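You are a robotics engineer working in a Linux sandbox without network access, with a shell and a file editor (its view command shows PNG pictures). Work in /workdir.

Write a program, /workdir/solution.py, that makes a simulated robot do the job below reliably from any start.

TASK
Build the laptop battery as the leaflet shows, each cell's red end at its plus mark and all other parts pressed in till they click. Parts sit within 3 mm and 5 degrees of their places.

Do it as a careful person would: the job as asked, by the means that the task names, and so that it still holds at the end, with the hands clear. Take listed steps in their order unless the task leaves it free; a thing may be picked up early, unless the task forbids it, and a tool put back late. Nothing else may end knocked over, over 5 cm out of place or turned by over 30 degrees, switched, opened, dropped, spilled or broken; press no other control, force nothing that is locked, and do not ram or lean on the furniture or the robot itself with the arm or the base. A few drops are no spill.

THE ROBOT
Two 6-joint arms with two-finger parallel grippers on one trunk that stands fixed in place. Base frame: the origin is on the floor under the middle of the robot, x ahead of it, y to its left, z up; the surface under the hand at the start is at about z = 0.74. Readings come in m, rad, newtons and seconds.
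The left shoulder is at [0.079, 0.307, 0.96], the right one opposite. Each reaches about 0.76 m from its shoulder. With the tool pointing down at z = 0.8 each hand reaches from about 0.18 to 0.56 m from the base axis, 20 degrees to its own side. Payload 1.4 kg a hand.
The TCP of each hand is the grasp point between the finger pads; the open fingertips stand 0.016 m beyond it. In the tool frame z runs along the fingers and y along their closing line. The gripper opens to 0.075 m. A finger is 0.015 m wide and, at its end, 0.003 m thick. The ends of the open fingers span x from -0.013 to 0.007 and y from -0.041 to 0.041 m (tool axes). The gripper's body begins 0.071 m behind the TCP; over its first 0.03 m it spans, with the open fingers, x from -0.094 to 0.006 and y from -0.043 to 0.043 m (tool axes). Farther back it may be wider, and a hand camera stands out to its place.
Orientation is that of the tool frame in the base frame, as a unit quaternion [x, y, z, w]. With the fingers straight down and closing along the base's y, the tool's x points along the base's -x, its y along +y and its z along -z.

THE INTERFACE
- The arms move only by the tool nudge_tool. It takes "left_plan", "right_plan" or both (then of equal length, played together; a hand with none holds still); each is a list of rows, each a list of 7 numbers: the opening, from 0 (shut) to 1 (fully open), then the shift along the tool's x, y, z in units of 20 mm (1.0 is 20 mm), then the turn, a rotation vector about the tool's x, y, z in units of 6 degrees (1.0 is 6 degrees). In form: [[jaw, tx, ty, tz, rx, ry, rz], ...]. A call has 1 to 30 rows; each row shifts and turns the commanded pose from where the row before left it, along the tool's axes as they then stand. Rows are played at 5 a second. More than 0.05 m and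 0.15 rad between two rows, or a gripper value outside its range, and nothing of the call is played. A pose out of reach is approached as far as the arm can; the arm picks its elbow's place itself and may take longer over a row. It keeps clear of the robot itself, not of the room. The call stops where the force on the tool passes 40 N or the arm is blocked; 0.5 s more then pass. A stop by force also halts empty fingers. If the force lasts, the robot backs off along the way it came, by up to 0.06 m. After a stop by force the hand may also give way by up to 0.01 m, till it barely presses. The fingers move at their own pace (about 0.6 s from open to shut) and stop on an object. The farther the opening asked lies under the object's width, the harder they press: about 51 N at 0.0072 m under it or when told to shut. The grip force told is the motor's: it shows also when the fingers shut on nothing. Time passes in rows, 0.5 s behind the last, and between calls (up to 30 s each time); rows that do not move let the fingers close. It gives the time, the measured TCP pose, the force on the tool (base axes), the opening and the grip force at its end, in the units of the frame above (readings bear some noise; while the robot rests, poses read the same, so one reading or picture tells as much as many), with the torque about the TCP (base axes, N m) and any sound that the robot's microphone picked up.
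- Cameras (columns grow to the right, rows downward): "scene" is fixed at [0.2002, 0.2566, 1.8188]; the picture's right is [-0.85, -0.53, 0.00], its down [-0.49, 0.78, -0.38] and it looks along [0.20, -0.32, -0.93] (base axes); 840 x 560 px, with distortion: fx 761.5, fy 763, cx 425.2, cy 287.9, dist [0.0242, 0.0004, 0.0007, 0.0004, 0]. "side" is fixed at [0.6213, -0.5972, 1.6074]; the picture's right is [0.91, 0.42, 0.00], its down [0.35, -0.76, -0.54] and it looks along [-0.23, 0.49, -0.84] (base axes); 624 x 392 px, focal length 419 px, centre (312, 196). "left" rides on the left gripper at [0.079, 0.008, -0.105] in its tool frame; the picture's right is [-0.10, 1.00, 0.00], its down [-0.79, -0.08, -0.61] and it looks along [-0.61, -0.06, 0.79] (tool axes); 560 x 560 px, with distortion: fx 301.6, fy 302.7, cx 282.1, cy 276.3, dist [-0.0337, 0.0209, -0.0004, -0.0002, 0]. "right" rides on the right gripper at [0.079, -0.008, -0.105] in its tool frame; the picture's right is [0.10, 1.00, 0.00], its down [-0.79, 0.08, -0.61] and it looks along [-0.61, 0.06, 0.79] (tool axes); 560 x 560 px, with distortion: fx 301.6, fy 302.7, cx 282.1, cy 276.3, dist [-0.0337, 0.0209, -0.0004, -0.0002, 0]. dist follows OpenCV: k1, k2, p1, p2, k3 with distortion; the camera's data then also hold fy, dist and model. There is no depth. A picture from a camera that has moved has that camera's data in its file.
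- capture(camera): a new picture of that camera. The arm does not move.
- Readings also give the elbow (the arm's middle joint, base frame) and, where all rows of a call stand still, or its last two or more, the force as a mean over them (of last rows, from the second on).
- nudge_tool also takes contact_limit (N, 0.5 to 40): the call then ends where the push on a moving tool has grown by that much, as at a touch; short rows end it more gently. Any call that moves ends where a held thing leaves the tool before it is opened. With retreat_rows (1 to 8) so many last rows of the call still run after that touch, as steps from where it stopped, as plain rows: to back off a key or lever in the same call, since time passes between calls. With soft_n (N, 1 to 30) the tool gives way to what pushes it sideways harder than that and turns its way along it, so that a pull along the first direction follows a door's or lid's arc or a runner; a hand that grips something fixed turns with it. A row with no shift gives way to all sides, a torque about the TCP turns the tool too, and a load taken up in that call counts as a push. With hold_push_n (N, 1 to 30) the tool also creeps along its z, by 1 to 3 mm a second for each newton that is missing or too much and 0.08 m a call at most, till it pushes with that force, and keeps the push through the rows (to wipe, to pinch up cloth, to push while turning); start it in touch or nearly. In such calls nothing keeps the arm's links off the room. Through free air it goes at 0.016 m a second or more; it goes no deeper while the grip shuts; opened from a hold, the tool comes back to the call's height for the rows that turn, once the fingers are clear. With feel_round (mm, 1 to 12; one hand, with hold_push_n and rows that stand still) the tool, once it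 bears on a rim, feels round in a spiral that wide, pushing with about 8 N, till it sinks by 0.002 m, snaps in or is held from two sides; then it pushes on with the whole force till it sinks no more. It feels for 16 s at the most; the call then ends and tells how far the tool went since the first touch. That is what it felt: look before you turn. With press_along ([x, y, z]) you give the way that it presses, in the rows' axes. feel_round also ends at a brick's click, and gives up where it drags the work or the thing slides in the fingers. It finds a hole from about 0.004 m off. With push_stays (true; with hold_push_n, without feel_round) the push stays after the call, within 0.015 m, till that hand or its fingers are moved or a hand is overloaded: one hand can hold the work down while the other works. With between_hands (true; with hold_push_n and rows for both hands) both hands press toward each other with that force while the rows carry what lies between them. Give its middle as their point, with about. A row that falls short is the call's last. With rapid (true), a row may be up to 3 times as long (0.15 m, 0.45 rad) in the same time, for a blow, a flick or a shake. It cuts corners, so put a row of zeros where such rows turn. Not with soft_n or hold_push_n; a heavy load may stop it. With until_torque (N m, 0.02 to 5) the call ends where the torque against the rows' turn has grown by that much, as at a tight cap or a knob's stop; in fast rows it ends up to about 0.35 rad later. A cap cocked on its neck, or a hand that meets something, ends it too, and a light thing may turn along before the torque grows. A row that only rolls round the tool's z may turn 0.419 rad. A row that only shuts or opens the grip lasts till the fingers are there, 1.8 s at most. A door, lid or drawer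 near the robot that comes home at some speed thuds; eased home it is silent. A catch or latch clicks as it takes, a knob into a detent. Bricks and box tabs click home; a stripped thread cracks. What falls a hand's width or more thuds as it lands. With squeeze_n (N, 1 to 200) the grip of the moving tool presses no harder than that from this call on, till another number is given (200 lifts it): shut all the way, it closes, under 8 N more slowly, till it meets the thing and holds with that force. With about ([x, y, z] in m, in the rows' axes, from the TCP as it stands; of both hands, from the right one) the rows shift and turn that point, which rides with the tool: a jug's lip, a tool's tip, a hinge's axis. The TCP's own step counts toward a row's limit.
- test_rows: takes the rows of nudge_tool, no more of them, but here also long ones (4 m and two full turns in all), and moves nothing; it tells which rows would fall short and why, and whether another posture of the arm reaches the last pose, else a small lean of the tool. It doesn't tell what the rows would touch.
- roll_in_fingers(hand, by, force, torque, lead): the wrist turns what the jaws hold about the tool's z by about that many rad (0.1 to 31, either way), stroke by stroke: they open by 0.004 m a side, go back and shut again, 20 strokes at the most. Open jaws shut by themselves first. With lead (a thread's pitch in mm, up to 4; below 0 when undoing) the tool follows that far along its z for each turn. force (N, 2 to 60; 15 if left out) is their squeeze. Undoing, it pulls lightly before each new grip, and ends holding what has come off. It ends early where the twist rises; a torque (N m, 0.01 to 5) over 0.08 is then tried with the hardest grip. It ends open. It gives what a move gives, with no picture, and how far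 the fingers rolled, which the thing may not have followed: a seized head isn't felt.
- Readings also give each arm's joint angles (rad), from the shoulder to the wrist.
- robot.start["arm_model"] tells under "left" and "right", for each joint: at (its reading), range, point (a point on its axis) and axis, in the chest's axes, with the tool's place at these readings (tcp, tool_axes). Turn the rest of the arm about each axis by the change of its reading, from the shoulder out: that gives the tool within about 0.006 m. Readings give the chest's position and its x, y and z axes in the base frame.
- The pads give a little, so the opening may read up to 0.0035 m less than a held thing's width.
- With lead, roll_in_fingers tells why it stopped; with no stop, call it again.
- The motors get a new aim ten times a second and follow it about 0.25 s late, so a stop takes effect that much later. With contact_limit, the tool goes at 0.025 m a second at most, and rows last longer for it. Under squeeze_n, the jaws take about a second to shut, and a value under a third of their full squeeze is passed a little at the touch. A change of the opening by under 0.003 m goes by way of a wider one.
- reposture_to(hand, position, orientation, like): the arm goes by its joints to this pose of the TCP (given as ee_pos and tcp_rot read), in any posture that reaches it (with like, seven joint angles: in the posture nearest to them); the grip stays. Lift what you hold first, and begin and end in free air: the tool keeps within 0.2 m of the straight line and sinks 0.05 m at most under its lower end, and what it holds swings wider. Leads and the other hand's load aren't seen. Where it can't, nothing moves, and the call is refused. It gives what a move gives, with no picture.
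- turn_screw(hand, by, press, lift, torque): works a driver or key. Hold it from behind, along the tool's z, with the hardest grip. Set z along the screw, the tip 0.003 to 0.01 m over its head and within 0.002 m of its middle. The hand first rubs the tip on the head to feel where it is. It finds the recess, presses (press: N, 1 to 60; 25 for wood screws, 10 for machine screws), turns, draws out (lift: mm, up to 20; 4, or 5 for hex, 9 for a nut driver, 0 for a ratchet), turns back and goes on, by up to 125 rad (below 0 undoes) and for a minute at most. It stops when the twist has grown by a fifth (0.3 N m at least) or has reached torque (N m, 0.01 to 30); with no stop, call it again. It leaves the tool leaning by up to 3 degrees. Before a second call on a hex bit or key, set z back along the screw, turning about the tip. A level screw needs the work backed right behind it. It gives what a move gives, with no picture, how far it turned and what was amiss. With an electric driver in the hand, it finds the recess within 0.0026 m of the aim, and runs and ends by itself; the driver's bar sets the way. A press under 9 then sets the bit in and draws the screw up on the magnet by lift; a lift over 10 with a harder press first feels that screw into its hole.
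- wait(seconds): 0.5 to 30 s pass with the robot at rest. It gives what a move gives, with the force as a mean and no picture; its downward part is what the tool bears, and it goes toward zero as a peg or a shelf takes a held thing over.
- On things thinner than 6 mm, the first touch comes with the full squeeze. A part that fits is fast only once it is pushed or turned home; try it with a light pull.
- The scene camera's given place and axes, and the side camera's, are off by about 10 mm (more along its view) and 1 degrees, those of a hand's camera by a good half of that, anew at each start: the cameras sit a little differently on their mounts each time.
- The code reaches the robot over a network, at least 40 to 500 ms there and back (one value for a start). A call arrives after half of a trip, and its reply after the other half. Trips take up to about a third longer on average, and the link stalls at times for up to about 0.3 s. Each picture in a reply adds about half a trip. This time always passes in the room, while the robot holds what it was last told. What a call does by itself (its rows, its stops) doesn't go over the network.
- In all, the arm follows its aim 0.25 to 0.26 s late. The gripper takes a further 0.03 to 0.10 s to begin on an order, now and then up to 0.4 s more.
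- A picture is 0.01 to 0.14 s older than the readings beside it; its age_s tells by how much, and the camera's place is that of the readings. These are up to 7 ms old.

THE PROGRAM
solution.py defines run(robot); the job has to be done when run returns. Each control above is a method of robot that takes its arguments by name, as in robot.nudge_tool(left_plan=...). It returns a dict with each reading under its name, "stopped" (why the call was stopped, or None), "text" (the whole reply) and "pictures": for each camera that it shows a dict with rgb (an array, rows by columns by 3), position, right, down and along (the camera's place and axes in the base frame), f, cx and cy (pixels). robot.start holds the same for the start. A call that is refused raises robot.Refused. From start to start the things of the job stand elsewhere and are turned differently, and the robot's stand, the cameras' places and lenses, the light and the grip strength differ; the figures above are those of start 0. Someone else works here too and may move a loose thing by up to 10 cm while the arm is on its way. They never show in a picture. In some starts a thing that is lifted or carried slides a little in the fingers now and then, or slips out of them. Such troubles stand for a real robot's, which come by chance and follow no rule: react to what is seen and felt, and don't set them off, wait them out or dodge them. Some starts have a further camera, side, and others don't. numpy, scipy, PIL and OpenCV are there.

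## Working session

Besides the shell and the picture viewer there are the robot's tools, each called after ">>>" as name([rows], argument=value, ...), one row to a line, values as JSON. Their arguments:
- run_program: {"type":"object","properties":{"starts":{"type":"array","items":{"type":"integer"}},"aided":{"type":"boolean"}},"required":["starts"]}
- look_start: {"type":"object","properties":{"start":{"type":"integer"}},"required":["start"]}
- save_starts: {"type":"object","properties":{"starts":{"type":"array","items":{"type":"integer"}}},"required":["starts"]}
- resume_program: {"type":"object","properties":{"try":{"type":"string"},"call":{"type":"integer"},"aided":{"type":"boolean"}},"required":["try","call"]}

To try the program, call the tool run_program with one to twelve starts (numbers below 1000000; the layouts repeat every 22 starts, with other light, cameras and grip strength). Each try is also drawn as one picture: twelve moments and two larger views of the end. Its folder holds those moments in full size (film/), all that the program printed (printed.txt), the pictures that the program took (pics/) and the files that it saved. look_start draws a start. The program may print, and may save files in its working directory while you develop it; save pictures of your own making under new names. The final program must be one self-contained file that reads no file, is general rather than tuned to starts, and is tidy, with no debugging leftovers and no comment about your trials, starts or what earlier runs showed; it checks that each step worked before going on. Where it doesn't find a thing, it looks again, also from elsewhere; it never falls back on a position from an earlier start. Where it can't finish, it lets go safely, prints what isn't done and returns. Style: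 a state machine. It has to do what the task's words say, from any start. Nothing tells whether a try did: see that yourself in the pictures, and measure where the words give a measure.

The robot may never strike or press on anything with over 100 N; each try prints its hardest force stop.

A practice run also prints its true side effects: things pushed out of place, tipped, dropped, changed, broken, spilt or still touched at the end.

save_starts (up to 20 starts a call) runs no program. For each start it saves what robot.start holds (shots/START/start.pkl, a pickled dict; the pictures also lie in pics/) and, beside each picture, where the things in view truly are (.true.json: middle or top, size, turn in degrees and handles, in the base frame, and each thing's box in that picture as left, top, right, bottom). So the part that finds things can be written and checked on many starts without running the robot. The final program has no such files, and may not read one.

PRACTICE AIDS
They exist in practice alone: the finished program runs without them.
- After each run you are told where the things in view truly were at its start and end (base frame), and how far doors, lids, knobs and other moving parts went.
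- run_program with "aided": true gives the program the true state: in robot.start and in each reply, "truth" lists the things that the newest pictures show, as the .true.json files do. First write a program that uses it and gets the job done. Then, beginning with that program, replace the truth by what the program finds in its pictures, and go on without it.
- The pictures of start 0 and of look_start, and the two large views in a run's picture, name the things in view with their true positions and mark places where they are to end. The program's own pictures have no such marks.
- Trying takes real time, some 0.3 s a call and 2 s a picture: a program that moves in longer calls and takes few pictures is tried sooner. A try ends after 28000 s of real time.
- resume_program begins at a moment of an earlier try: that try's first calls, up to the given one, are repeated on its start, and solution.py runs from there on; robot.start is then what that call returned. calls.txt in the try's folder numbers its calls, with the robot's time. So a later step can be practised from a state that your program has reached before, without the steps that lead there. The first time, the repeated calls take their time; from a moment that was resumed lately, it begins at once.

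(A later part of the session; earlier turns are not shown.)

```bash
cd /workdir; grep -v "swing miss\|  tray" runs/010_start0/printed.txt | head -120
```

```text
PLATE
  locate 1.0 [ 370.4 -199.6  749. ] -48.0
  locate 0.99 [ 370.4 -199.1  749. ] -47.9
  at grasp [ 0.15  1.01 -0.56 -0.3  -0.18 -0.01]
  grip 0.0034 51.5 [ 0.22  1.49 -0.72 -0.4  -0.13 -0.01]
  in hand 1.0 [-0.01  1.66 -0.    0.21 -0.01  0.44]
  in hand 1.0 [-0.17  0.   -0.    0.01 -0.    0.09]
   high [-0.28 -2.13 29.29 -0.09  0.03  0.34] [-1.8 -1.   1.1] 0.0034 [([0.455, -0.138, 0.788], 90.0, 1)]
off (0, 0, 0) [ 0.47  0.12 11.19  0.19] ->    [-1.34  0.33  1.69  0.13  0.11 -0.15] [0.2 0.3 0.7] 0.0034 [([0.454, -0.136, 0.76], 89.0, 1)]
off (1, 0, 0) [ 2.61  0.41 12.1   0.21] ->    [ 2.15  0.28  7.39  0.09 -0.33 -0.06] [-0.8  0.2  2.9] 0.0034 [([0.457, -0.136, 0.767], 90.0, 1)]
off (-1, 0, 0) [-1.43  0.07  9.26  0.12] ->    [-1.25  0.61  2.29  0.04  0.1   0.09] [ 0.2 -1.4  0.7] 0.0034 [([0.454, -0.136, 0.76], 90.0, 0)]
off (2, 0, 0) [ 0.84 -1.32  8.73 -0.16] ->    [ 1.5  -0.22  8.08 -0.11  0.13 -0.04] [-2.7 -2.1  1.8] 0.0034 [([0.456, -0.137, 0.767], 89.0, 0)]
off (-2, 0, 0) [-2.62 -0.44  8.74  0.04] ->    [-2.77 -0.6   8.28 -0.14  0.22 -0.01] [2.3 0.8 7.5] 0.0034 [([0.452, -0.136, 0.767], 90.0, 0)]
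off (3, 0, 0) [ 2.29 -1.3   8.87 -0.16] ->    [ 4.18 -0.46  8.08  0.11 -0.3  -0.09] [-2.5 -1.1  3. ] 0.0034 [([0.459, -0.137, 0.767], 89.0, 1)]
off (0, 1, 0) [-1.04  1.03  8.01  0.09] ->    [-1.07  0.91  0.54 -0.12  0.29 -0.04] [-0.5  0.6 -0.1] 0.0034 ['heard: snap', ([0.454, -0.135, 0.759], 90.0, 0)]
off (0, -1, 0) [-2.43 -2.26  7.65 -0.13] ->    [-1.78 -1.98  3.14 -0.11  0.29  0.11] [-2.7 -1.3  1.7] 0.0034 [([0.453, -0.138, 0.761], 90.0, 0)]
off (0, 2, 0) [-2.53  1.4   3.86 -0.17] ->    [-1.68  1.29  3.13 -0.22  0.39  0.25] [ 0.9 -0.4 -1.1] 0.0034 [([0.453, -0.135, 0.762], 90.0, 0)]
off (0, -2, 0) [-1.02 -3.16  8.7  -0.17] ->    [-1.51 -1.75  2.05 -0.22  0.1   0.07] [-0.3 -0.1  0.2] 0.0034 [([0.454, -0.138, 0.761], 90.0, 0)]
off (0, 3, 0) [-0.67  3.29 10.43 -0.08] ->    [-1.53  2.87  2.67 -0.14  0.33 -0.13] [-1.1  0.   1.6] 0.0034 [([0.453, -0.133, 0.761], 90.0, 0)]
off (0, 0, 3) [-0.77 -0.37  8.74  2.94] ->    [-1.95 -0.83  3.47 -0.16  0.43  3.11] [-1.2 -0.5  1.3] 0.0034 [([0.453, -0.138, 0.762], 93.0, 0)]
  in hand 0.73 [-0.25  0.03 -0.    0.03  0.    0.12]
   mid [-1.12 -1.27 17.52 -0.1  -0.01  0.24] [-0.6  1.1 -1.5] 0.0034 [([0.455, -0.138, 0.776], 90.0, 0)]
  in hand 0.76 [-0.06  0.05  0.    0.06  0.    0.23]
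   low [-0.83 -0.26 10.61 -0.2   0.19  0.05] [-1.9 -1.5  0.6] 0.0034 [([0.455, -0.137, 0.768], 89.0, 0)]
   down [-0.07  0.44  0.63  0.15 -0.16  0.08] [1.3 0.3 4.6] 0.0034 [([0.455, -0.136, 0.758], 89.0, 0)]
   push 6 [-0.24 -0.12 -0.29 -0.06 -0.07 -0.01] [-1.5 -0.7  5.9] 0.0034 [([0.455, -0.136, 0.758], 89.0, 0)]
   push 9 [-0.3   0.13 -0.79 -0.02  0.23  0.14] [2.2 0.1 8.5] 0.0034 [([0.455, -0.136, 0.758], 89.0, 0)]
   push 12 [-0.63  0.09 -0.82 -0.05  0.08 -0.04] [ 2.1 -0.1  9.9] 0.0034 [([0.455, -0.136, 0.758], 89.0, 0)]
   push 14 [-0.24 -0.21 -1.75 -0.17  0.26  0.1 ] [-1.1 -0.4 13.2] 0.0034 [([0.455, -0.136, 0.758], 89.0, 0)]
   push 16 [-0.69 -0.02 -1.63 -0.05  0.08  0.  ] [ 2.5  1.2 12.6] 0.0034 [([0.455, -0.136, 0.758], 89.0, 0)]
   push 18 [-1.08 -0.3  -2.01 -0.06  0.17  0.06] [ 0.3 -0.6 13.8] 0.0034 [([0.455, -0.136, 0.758], 89.0, 0)]
   push 14 [-0.66  0.04 -1.36 -0.11  0.07  0.01] [ 0.1 -0.4  9.1] 0.0034 [([0.455, -0.136, 0.758], 89.0, 0)]
   push 10 [-0.54  0.   -1.07 -0.04  0.05  0.12] [-0.7  0.   7.6] 0.0034 [([0.455, -0.136, 0.758], 89.0, 0)]
   push 7 [-0.62  0.33 -0.6  -0.1   0.26 -0.05] [-2.1 -1.5  5.5] 0.0034 [([0.455, -0.136, 0.758], 89.0, 0)]
   push 5 [-0.03  0.3   0.26 -0.03  0.17  0.15] [ 0.9 -0.1  2.2] 0.0034 [([0.455, -0.136, 0.758], 89.0, 0)]
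   push 3 [-0.11  0.63  0.5  -0.03  0.17  0.02] [ 0.  -0.6  0.9] 0.0034 [([0.455, -0.136, 0.758], 89.0, 0)]
   push 1 [ 0.03  0.5   0.7  -0.03  0.17  0.01] [ 2.2  1.3 -0.2] 0.0034 [([0.455, -0.136, 0.758], 89.0, 0)]
   push 0 [-0.45  0.46  1.06  0.02  0.07  0.06] [-0.1 -0.2 -0.8] 0.0034 [([0.455, -0.136, 0.758], 89.0, 0)]
   push -2 [-0.32  0.32  0.92  0.02  0.07  0.06] [-1.9  0.8  0.1] 0.0034 ['heard: pop', ([0.455, -0.136, 0.759], 89.0, 0)]
   open [-0.35  0.27  0.42  0.04  0.01  0.03] [0.8 0.4 0.5] 0.0114 [([0.455, -0.136, 0.758], 89.0, 0)]
   tap 3 [-1.18 -0.49 -0.17 -0.14  0.3   0.13] [-2.9 -1.   3.2] 0.0 [([0.455, -0.136, 0.758], 89.0, 0)]
   tap 6 [-0.34 -0.57  0.18 -0.19  0.25  0.05] [0.7 0.3 3.5] 0.0 [([0.455, -0.136, 0.758], 89.0, 0)]
   tap 9 [-1.27 -0.65 -0.47 -0.14  0.09 -0.01] [2.  0.4 7.4] 0.0 [([0.455, -0.136, 0.758], 89.0, 0)]
   tap 12 [-1.21 -0.91 -1.2  -0.19  0.19  0.06] [-1.1 -1.  11.5] 0.0 [([0.455, -0.136, 0.758], 89.0, 0)]
   tap 15 [-1.15 -0.81 -0.9  -0.13  0.15  0.04] [ 0.1  0.8 12.1] 0.0 [([0.455, -0.136, 0.758], 89.0, 0)]
   tap 18 [-1.71 -0.86 -2.45 -0.22  0.33  0.02] [-1.3 -1.4 17.5] 0.0 [([0.455, -0.136, 0.758], 89.0, 0)]
   tap 22 [-1.51 -1.39 -2.25 -0.21  0.32  0.04] [-1.2 -0.6 16.6] 0.0 [([0.455, -0.136, 0.758], 89.0, 0)]
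   ease 6 [-0.43 -0.29 -0.21 -0.05  0.17 -0.12] [-0.3 -0.7  3.6] 0.0 [([0.455, -0.136, 0.758], 89.0, 0)]
   ease 0 [ 0.11 -0.69  1.15  0.04  0.18  0.15] [-1.5 -0.2 -0.4] 0.0 [([0.455, -0.136, 0.758], 89.0, 0)]
   up [-0.13 -0.43 30.22 -0.01  0.01 -0.21] [-0.2 -0.6 -1.1] 0.0 [([0.455, -0.136, 0.758], 89.0, 0)]
GAUGE
  locate 0.92 [ 390.  -274.8  748.5] -3.9
  locate 0.86 [ 390.1 -274.9  748.5] -4.5
  at grasp [ 1.37  0.35 -0.02 -0.06  0.34 -0.19]
  grip 0.006 50.6 [ 0.77 -0.82  0.04  0.11  0.25  0.04]
  in hand 0.97 [ 0.31 -0.88  0.01 -0.07  0.    0.11]
  in hand 0.78 [ 0.01 -0.47  0.    0.01  0.    0.12]
   high [ 0.32  3.39 30.33  0.18  0.53  0.48] [ 0.3  0.3 -0.2] 0.006 [([0.477, -0.152, 0.788], 90.0, 0)]
off (0, 0, 0) [0.77 0.39 9.52 0.09] ->    [-0.54 -0.88  3.18 -0.25 -0.21 -0.1 ] [-0.2 -0.9 -0.3] 0.006 [([0.481, -0.153, 0.761], 90.0, 0)]
off (1, 0, 0) [ 1.51  2.06  9.97 -0.07] ->    [0.83 1.08 7.62 0.07 0.19 0.04] [-0.9 -0.8  3.6] 0.006 [([0.479, -0.152, 0.766], 90.0, 0)]
off (-1, 0, 0) [-1.74  2.95  8.83  0.  ] ->    [-1.38  1.69  6.91  0.27  0.13 -0.11] [-2.9 -0.9  4. ] 0.006 [([0.478, -0.154, 0.766], 89.0, 0)]
off (2, 0, 0) [1.64 3.15 9.37 0.21] ->    [ 1.78  1.4   7.53  0.3   0.3  -0.09] [1.7 0.7 4.4] 0.006 [([0.478, -0.151, 0.766], 89.0, 1)]
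off (-2, 0, 0) [-4.42  4.25  7.86 -0.05] ->    [-3.54  2.75  7.6   0.55  0.33  0.08] [-2.5 -0.8  4.5] 0.006 [([0.477, -0.157, 0.766], 90.0, 0)]
off (3, 0, 0) [ 2.49  2.84  8.47 -0.24] ->    [2.62 1.28 7.5  0.27 0.08 0.13] [0.2 0.9 3.5] 0.006 [([0.478, -0.15, 0.766], 90.0, 1)]
off (0, 1, 0) [-0.39  2.54  9.37 -0.1 ] ->    [-0.53  0.98  7.35  0.08  0.17  0.02] [ 0.  -0.7  2.6] 0.006 [([0.478, -0.153, 0.766], 90.0, 1)]
off (0, -1, 0) [-0.75 -0.29 10.27 -0.13] ->    [-0.45 -1.14  3.13  0.1  -0.03 -0.01] [-0.5  0.2 -0.1] 0.006 [([0.481, -0.153, 0.762], 90.0, 1)]
off (0, 2, 0) [-0.04  2.4  11.38  0.1 ] ->    [-0.05  2.82  6.91  0.34  0.07  0.05] [-0.8 -0.1  3. ] 0.006 [([0.476, -0.153, 0.766], 90.0, 1)]
off (0, -2, 0) [-2.2   1.42  9.   -0.05] ->    [ 0.51 -1.81  3.64  0.24 -0.08  0.09] [-1.3 -0.7  1.5] 0.006 [([0.482, -0.153, 0.762], 90.0, 1)]
off (0, 3, 0) [0.01 5.02 9.86 0.05] ->    [0.3  3.23 7.07 0.13 0.02 0.17] [-2.  -0.4  3.7] 0.006 [([0.477, -0.152, 0.766], 90.0, 1)]
off (0, 0, 3) [-0.96  1.31  9.41  2.99] ->    [-0.48  1.18  7.29  0.27  0.06  3.08] [-1.2 -1.3  4.4] 0.006 [([0.479, -0.154, 0.766], 93.0, 1)]
  in hand 0.85 [-0.02  0.3   0.    0.04  0.    0.06]
   mid [ 0.09  0.2  16.64  0.22 -0.06  0.32] [-3.1 -0.4  0.4] 0.006 [([0.481, -0.153, 0.775], 90.0, 1)]
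  in hand 0.85 [0.01 0.15 0.   0.13 0.01 0.46]
   low [ 0.38 -0.14 10.35  0.17 -0.12  0.36] [0.1 0.3 1.6] 0.006 [([0.481, -0.152, 0.769], 89.0, 1)]
   down [ 0.4  -0.67 -0.62 -0.34 -0.22 -0.24] [-0.9  0.3  1.4] 0.006 [([0.481, -0.153, 0.758], 89.0, 2)]
   open [ 0.77 -3.49 -0.7  -0.96 -0.23 -0.07] [-2.2  0.1  3.9] 0.013 [([0.482, -0.153, 0.757], 89.0, 0)]
   tap 3 [-0.75 -0.75 -0.44  0.01 -0.01 -0.1 ] [1.9 0.5 2.4] 0.0 [([0.482, -0.153, 0.758], 89.0, 0)]
   tap 6 [-0.45 -0.39 -0.94  0.   -0.15 -0.08] [2.2 0.9 6.4] 0.0 [([0.482, -0.153, 0.758], 89.0, 0)]
   tap 9 [-0.23  0.09 -1.46 -0.05 -0.08  0.03] [ 0.  -1.1  5.1] 0.0 [([0.482, -0.153, 0.758], 89.0, 0)]
   tap 12 [ 0.03  0.33 -2.43 -0.01 -0.15 -0.18] [-0.2 -1.2  9.4] 0.0 [([0.482, -0.153, 0.758], 89.0, 0)]
   tap 15 [ 0.19  0.14 -2.74  0.11 -0.13  0.03] [-1.1 -0.7  9.8] 0.0 [([0.482, -0.153, 0.758], 89.0, 0)]
   tap 18 [ 0.13  0.58 -3.04  0.12 -0.17 -0.14] [ 1.9 -0.4 14.5] 0.0 [([0.482, -0.153, 0.757], 89.0, 0)]
   tap 22 [ 0.34  0.54 -3.41  0.06 -0.11  0.02] [ 2.1  0.2 18. ] 0.0 [([0.482, -0.153, 0.757], 89.0, 0)]
   ease 6 [ 0.06 -0.59 -1.44 -0.22  0.05 -0.  ] [ 1.  -0.4  3.9] 0.0 [([0.482, -0.153, 0.758], 89.0, 0)]
   ease 0 [-0.17 -0.85 -0.41 -0.35  0.06  0.04] [ 0.5 -0.3  0. ] 0.0 [([0.482, -0.153, 0.758], 89.0, 0)]
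   up [-0.26  0.89 28.33 -0.18  0.02  0.05] [ 0.1 -0.3 -1.4] 0.0 [([0.482, -0.153, 0.758], 89.0, 0)]
BOARD
  locate 0.81 [ 502.4 -285.8  748. ] 63.5
  locate 0.8 [ 502.6 -286.2  748. ] 63.3
  at grasp [-0.63 -0.66 -2.03  0.21 -0.17 -0.13]
  grip 0.006 50.7 [-0.37 -0.67 -1.49  0.29 -0.13 -0.12]
  in hand 0.9 [ 0.14 -0.72 -0.01  0.05  0.01  0.36]
  in hand 0.77 [-0.04 -0.25  0.   -0.04  0.   -0.3 ]
   high [ 1.05  4.66 28.87  0.17 -0.03 -0.41] [3.  1.5 0.4] 0.006 [([0.476, -0.036, 0.786], 90.0, 0)]
off (0, 0, 0) [-0.71  1.37  8.75 -0.12] ->    [-0.1   0.6   7.94 -0.25 -0.07  0.09] [-2.9 -1.   3.2] 0.006 [([0.48, -0.037, 0.766], 90.0, 0)]
off (1, 0, 0) [ 0.33  2.27  9.05 -0.09] ->    [0.76 1.08 8.36 0.04 0.16 0.2 ] [0.3 0.9 5.7] 0.006 [([0.48, -0.036, 0.766], 90.0, 0)]
off (-1, 0, 0) [-2.06  0.74  9.56 -0.04] ->    [-1.76  0.69  8.12 -0.03  0.    0.01] [-3.4 -3.1  2.3] 0.006 [([0.481, -0.038, 0.766], 90.0, 0)]
off (2, 0, 0) [2.99 1.71 9.3  0.  ] ->    [ 3.3   1.25  7.91 -0.19  0.04  0.12] [0.4 1.4 5.1] 0.006 [([0.48, -0.034, 0.766], 90.0, 0)]
off (-2, 0, 0) [-2.78 -0.12  8.43  0.04] ->    [-0.69  0.01 -0.76 -0.38 -0.07  0.26] [ 0.4 -0.6  1.2] 0.006 ['heard: snap', ([0.481, -0.037, 0.757], 91.0, 0)]
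off (3, 0, 0) [3.36 1.02 7.17 0.12] ->    [2.93 1.04 1.41 0.13 0.28 0.26] [3.2 2.4 1.9] 0.006 [([0.481, -0.035, 0.758], 90.0, 1)]
off (0, 1, 0) [-1.23  1.8   8.03 -0.18] ->    [-1.    2.06  2.41  0.45 -0.02 -0.2 ] [-0.8 -1.7  2.1] 0.006 [([0.479, -0.037, 0.76], 90.0, 1)]
off (0, -1, 0) [ 1.86 -2.2   6.07 -0.07] ->    [ 2.04 -2.24  2.6  -0.46 -0.42  0.08] [1.9 3.6 4. ] 0.006 [([0.484, -0.035, 0.76], 90.0, 1)]
off (0, 2, 0) [-1.58  6.15  4.35 -0.18] ->    [ 2.7   1.07  2.78 -0.23 -0.35  0.22] [-1.1  0.1  1.1] 0.006 [([0.481, -0.034, 0.76], 90.0, 0)]
off (0, -2, 0) [-0.54 -0.29  8.4  -0.  ] ->    [-0.86 -0.15  1.18  0.49  0.19  0.06] [2.9 2.6 5. ] 0.006 [([0.481, -0.038, 0.758], 90.0, 1)]
off (0, 3, 0) [-2.65  7.65  3.94 -0.28] ->    [ 1.27  1.6   2.22 -0.31 -0.24 -0.11] [-3.4 -2.4 -0.4] 0.006 [([0.48, -0.035, 0.759], 90.0, 0)]
off (0, 0, 3) [-1.35  2.23  7.44  2.66] ->    [-2.03  2.51  1.21  0.5   0.23  2.8 ] [1.4 1.8 3.1] 0.006 [([0.478, -0.039, 0.759], 93.0, 2)]
  in hand 0.74 [ 0.15  0.02  0.   -0.07  0.    0.48]
   mid [ 0.75  1.34 18.09  0.02 -0.1   0.26] [-5.2 -3.9 -1.1] 0.006 [([0.481, -0.035, 0.775], 90.0, 1)]
  in hand 0.74 [ 0.02  0.14  0.   -0.02  0.    0.27]
   low [-3.19  2.99  4.17  0.69  0.42  0.12] [-1.7  0.1  0.6] 0.006 [([0.48, -0.039, 0.761], 90.0, 2)]
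   down [ 0.08 -1.07  0.17 -0.24 -0.23  0.05] [-1.5 -0.9  2.6] 0.006 [([0.482, -0.036, 0.757], 90.0, 1)]
   push 6 [ 0.49 -0.39 -0.94 -0.3  -0.31  0.05] [4.2 3.2 7.6] 0.006 [([0.482, -0.036, 0.757], 90.0, 0)]
   push 9 [ 0.56 -0.31 -1.82  0.15  0.02 -0.09] [-2.8 -2.7  7.1] 0.006 [([0.482, -0.036, 0.757], 90.0, 0)]
   push 12 [ 0.77  0.22 -2.08  0.05 -0.22  0.06] [ 0.6 -0.6  8.6] 0.006 [([0.482, -0.036, 0.757], 90.0, 0)]
   push 14 [ 0.5   0.24 -3.4  -0.   -0.15  0.09] [ 2.8  2.4 14.6] 0.006 [([0.482, -0.036, 0.757], 90.0, 0)]
   push 16 [ 0.15  0.53 -3.83 -0.05 -0.08  0.09] [-2.4 -1.5 14.1] 0.006 [([0.482, -0.036, 0.757], 90.0, 0)]
   push 18 [ 0.48  0.45 -4.26 -0.07 -0.09  0.01] [ 0.7  0.8 17.5] 0.006 [([0.482, -0.036, 0.757], 90.0, 0)]
   push 22 [ 1.01  0.38 -4.8   0.02 -0.1   0.12] [ 1.  -0.2 21.5] 0.006 [([0.482, -0.036, 0.757], 90.0, 0)]
   push 26 [ 1.11  0.86 -4.61  0.04 -0.1   0.1 ] [ 1.1  1.4 19.9] 0.006 [([0.482, -0.037, 0.757], 90.0, 0)]
   ease [ 0.6  -0.67 -0.34 -0.15  0.18  0.13] [-2.5 -1.5  1.3] 0.006 [([0.482, -0.036, 0.757], 90.0, 1)]
```

```bash
cd /workdir; ls; wc -l src/*.py *.py
```

```text
cal0.pkl
cams0.pkl
dev.py
exp1.py
geo.py
parts0.pkl
parts1.pkl
peek.py
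pics
poses0.pkl
runs
sh.py
shots
solution.py
src
start0
t1.py
t10.py
t11.py
t12.py
t13.py
t14.py
t15.py
t16.py
t17.py
t18.py
t19.py
t2.py
t20.py
t21.py
t22.py
t23.py
t24.py
t25.py
t3.py
t4.py
t5.py
t6.py
t7.py
t8.py
t9.py
traypar.pkl
trays.pkl
v
  175 src/a_base.py
   54 src/b_cam.py
  203 src/c_track.py
   82 src/d_grip.py
   63 src/e_parts.py
   58 src/f_see.py
   80 src/g_cal.py
  112 src/h_arm.py
   92 dev.py
   84 exp1.py
   17 geo.py
   11 peek.py
    8 sh.py
   18 solution.py
   21 t1.py
   11 t10.py
   23 t11.py
   46 t12.py
    7 t13.py
   14 t14.py
   28 t15.py
   16 t16.py
   12 t17.py
   10 t18.py
   19 t19.py
   15 t2.py
   21 t20.py
   30 t21.py
   15 t22.py
   25 t23.py
   40 t24.py
   10 t25.py
   65 t3.py
   17 t4.py
   85 t5.py
   63 t6.py
    7 t7.py
   23 t8.py
   16 t9.py
 1696 total
```

```bash
cd /workdir; cat src/a_base.py src/b_cam.py
```

```text
import math
import time

import cv2
import numpy as np
from scipy.optimize import least_squares
from scipy.spatial.transform import Rotation

MM = 0.001
DEGREE = math.pi / 180
UP = np.array([0.0, 0.0, 1.0])


# ---------------------------------------------------------------- geometry

def unit(v):
    v = np.asarray(v, float)
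    return v / np.linalg.norm(v, axis=-1, keepdims=True)


def rot(vec):
    return cv2.Rodrigues(np.asarray(vec, float).reshape(3, 1))[0]


def rotvec(R):
    return Rotation.from_matrix(R).as_rotvec()


def rot_z(a):
    return rot([0.0, 0.0, a])


def pose(R=None, p=(0.0, 0.0, 0.0)):
    T = np.eye(4)
    if R is not None:
        T[:3, :3] = R
    T[:3, 3] = p
    return T


def inv(T):
    return pose(T[:3, :3].T, -T[:3, :3].T @ T[:3, 3])


def apply(T, P):
    return np.asarray(P, float) @ T[:3, :3].T + T[:3, 3]


def shifted(T, d):
    return pose(T[:3, :3], T[:3, 3] + np.asarray(d, float))


def twist(x):
    return pose(rot(x[3:]), x[:3])


def untwist(T):
    return np.r_[T[:3, 3], rotvec(T[:3, :3])]


def doubt(*sizes):
    """The covariance of a pose from three deviations in mm and three in degrees."""
    return np.diag((np.array(sizes, float) * ([MM] * 3 + [DEGREE] * 3)) ** 2)


def carry(T):
    """The matrix that takes a small motion (shift, turn) from the frame T into the frame that T is given in."""
    R, out = T[:3, :3], np.zeros((6, 6))
    out[:3, :3] = out[3:, 3:] = R
    out[:3, 3:] = np.cross(T[:3, 3], R.T).T
    return out


def yaw_of(T):
    return math.atan2(T[1, 0], T[0, 0])


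def wrap(a, period=2 * math.pi):
    return (a + period / 2) % period - period / 2


def gap(A, B):
    """Distance and angle between two poses."""
    return np.linalg.norm(A[:3, 3] - B[:3, 3]), np.linalg.norm(rotvec(A[:3, :3].T @ B[:3, :3]))


def blend(A, B, s):
    turn = rotvec(A[:3, :3].T @ B[:3, :3])
    return pose(A[:3, :3] @ rot(s * turn), A[:3, 3] + s * (B[:3, 3] - A[:3, 3]))


class Kinematics:
    """Forward and inverse kinematics of one arm, from robot.start["arm_model"]."""

    JOINTS = [0, 1, 3, 4, 5, 6]

    def __init__(self, model, chest):
        pick = self.JOINTS
        self.at = np.array(model["at"])[pick]
        self.low, self.high = np.array(model["range"])[pick].T
        self.points = apply(chest, np.array(model["point"])[pick])
        self.axes = unit(np.array(model["axis"])[pick] @ chest[:3, :3].T)
        u, _, vt = np.linalg.svd(np.array(model["tool_axes"]).T)
        self.tool = chest @ pose(u @ vt, model["tcp"])
        P, A = self.points, self.axes
        along = np.linalg.lstsq(np.c_[A[4], -A[5]], P[5] - P[4], rcond=None)[0]
        wrist = P[5] + along[1] * A[5]
        self.wrist_in_tool = apply(inv(self.tool), wrist)
        self.base = P[0]
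        out = unit(np.cross(A[1], UP))
        self.azimuth = math.atan2(out[1], out[0])
        flat = [complex((p - P[0]) @ out, p[2]) for p in (P[1], P[2], P[3], wrist)]
        self.shoulder = flat[0]
        self.links = np.diff(flat)
        self.lean = math.asin(self.tool[:3, 2] @ A[1])
        self.heading = complex(self.tool[:3, 2] @ out, self.tool[2, 2])
        self.heading /= abs(self.heading)
        self.lean_sign = np.sign(np.cross(A[4], self.tool[:3, 2]) @ A[1])
        self.roll_sign = np.sign(A[5] @ self.tool[:3, 2])
        self.roll = math.atan2(A[1] @ self.tool[:3, 0], A[1] @ self.tool[:3, 1])

    def frames(self, q):
        """The motion of each link away from the model's posture."""
        T, out = np.eye(4), []
        for p, a, d in zip(self.points, self.axes, q - self.at):
            R = rot(a * d)
            T = T @ pose(R, p - R @ p)
            out.append(T)
        return out

    def forward(self, q):
        return self.frames(q)[-1] @ self.tool

    def jacobian(self, q):
        frames = self.frames(q)
        tip = (frames[-1] @ self.tool)[:3, 3]
        axes = np.array([F[:3, :3] @ a for F, a in zip(frames, self.axes)])
        points = np.array([apply(F, p) for F, p in zip(frames, self.points)])
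        return np.c_[np.cross(axes, tip - points), axes].T

    def solve(self, T):
        """Joint angles for a stack of poses, and how much room (rad) is left to the nearest limit."""
        R = T[..., :3, :3]
        w = R @ self.wrist_in_tool + T[..., :3, 3]
        d = w - self.base
        azimuth = np.arctan2(d[..., 1], d[..., 0])
        out = np.stack([np.cos(azimuth), np.sin(azimuth), 0 * azimuth], -1)
        side = np.stack([-np.sin(azimuth), np.cos(azimuth), 0 * azimuth], -1)
        z = R[..., 2]
        heading = (z * out).sum(-1) + 1j * z[..., 2]
        turn = heading / np.maximum(abs(heading), 1e-9) / self.heading
        reach = np.hypot(d[..., 0], d[..., 1]) + 1j * w[..., 2] - turn * self.links[2] - self.shoulder
        a, b = abs(self.links[:2])
        cosine = (abs(reach) ** 2 - a * a - b * b) / (2 * a * b)
        bend = np.arccos(np.clip(cosine, -1, 1))
        upper = np.angle(reach) + np.arctan2(b * np.sin(bend), a + b * np.cos(bend))
        first = wrap(np.angle(self.links[0]) - upper)
        second = wrap(np.angle(self.links[1]) - upper + bend)
        lean = np.arcsin(np.clip((z * side).sum(-1), -1, 1))
        roll = np.arctan2((side * R[..., 0]).sum(-1), (side * R[..., 1]).sum(-1))
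        q = self.at + np.stack([self.axes[0, 2] * (azimuth - self.azimuth), first, second - first,
                                wrap(-np.angle(turn) - second), self.lean_sign * (lean - self.lean),
                                self.roll_sign * (roll - self.roll)], -1)
        q[..., 5] = wrap(q[..., 5])
        room = np.minimum(q - self.low, self.high - q).min(-1)
        return q, np.minimum(room, np.where(cosine < 1, bend - 0.15, 0.85 - cosine))

    def inverse(self, T):
        """Joint angles for one pose, polished on the full model."""
        q, room = self.solve(T)
        if room > 0:
            now = self.forward(q)
            miss = np.r_[T[:3, 3] - now[:3, 3], rotvec(T[:3, :3] @ now[:3, :3].T)]
            q = q + np.linalg.solve(self.jacobian(q), miss)
        return q, float(room)


# ---------------------------------------------------------------- cameras

class View:
    """One picture with its lens and the camera's pose T (columns: right, down, along)."""

    def __init__(self, picture):
        self.rgb = np.ascontiguousarray(picture["rgb"])
        self.height, self.width = self.rgb.shape[:2]
        self.tone = np.sqrt(self.rgb.astype(np.float32) + 4)
        self.hidden = np.zeros((self.height, self.width), bool)
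        u, _, vt = np.linalg.svd(np.array([picture[k] for k in ("right", "down", "along")], float).T)
        self.told = pose(u @ vt, picture["position"])
        self.T = self.told.copy()
        self.focal = np.array([picture["f"], picture.get("fy", picture["f"])], float)
        self.centre = np.array([picture["cx"], picture["cy"]], float)
        self.dist = np.array(picture.get("dist", np.zeros(5)), float)

    def _distort(self, xy):
        k1, k2, p1, p2, k3 = self.dist
        x, y = xy[..., 0], xy[..., 1]
        r2 = np.minimum(x * x + y * y, 4.0)
        s = 1 + r2 * (k1 + r2 * (k2 + r2 * k3))
        return np.stack([x * s + 2 * p1 * x * y + p2 * (r2 + 2 * x * x),
                         y * s + 2 * p2 * x * y + p1 * (r2 + 2 * y * y)], -1)

    def pixels(self, C):
        """Pixels of points given in the camera's own frame."""
        return self._distort(C[..., :2] / np.maximum(C[..., 2:], 1e-3)) * self.focal + self.centre

    def project(self, P):
        return self.pixels(apply(inv(self.T), P))

    def sights(self, uv):
        """Lines of sight (z = 1) of pixels, in the camera's own frame."""
        goal = (np.asarray(uv, float) - self.centre) / self.focal
        xy = goal.copy()
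        for _ in range(6):
            xy += goal - self._distort(xy)
        return np.concatenate([xy, np.ones(xy.shape[:-1] + (1,))], -1)

    def on_plane(self, uv, z):
        rays = self.sights(uv) @ self.T[:3, :3].T
        return self.T[:3, 3] + rays * ((z - self.T[2, 3]) / np.minimum(rays[..., 2], -1e-3))[..., None]

    def inside(self, uv, margin=0):
        return ((uv >= margin) & (uv <= (self.width - 1 - margin, self.height - 1 - margin))).all(-1)

    def clear(self, uv):
        """Which pixels lie in the picture and show no part of the gripper."""
        ok = self.inside(uv, 5)
        ok[ok] = ~self.hidden[np.round(uv[ok, 1]).astype(int), np.round(uv[ok, 0]).astype(int)]
        return ok
```

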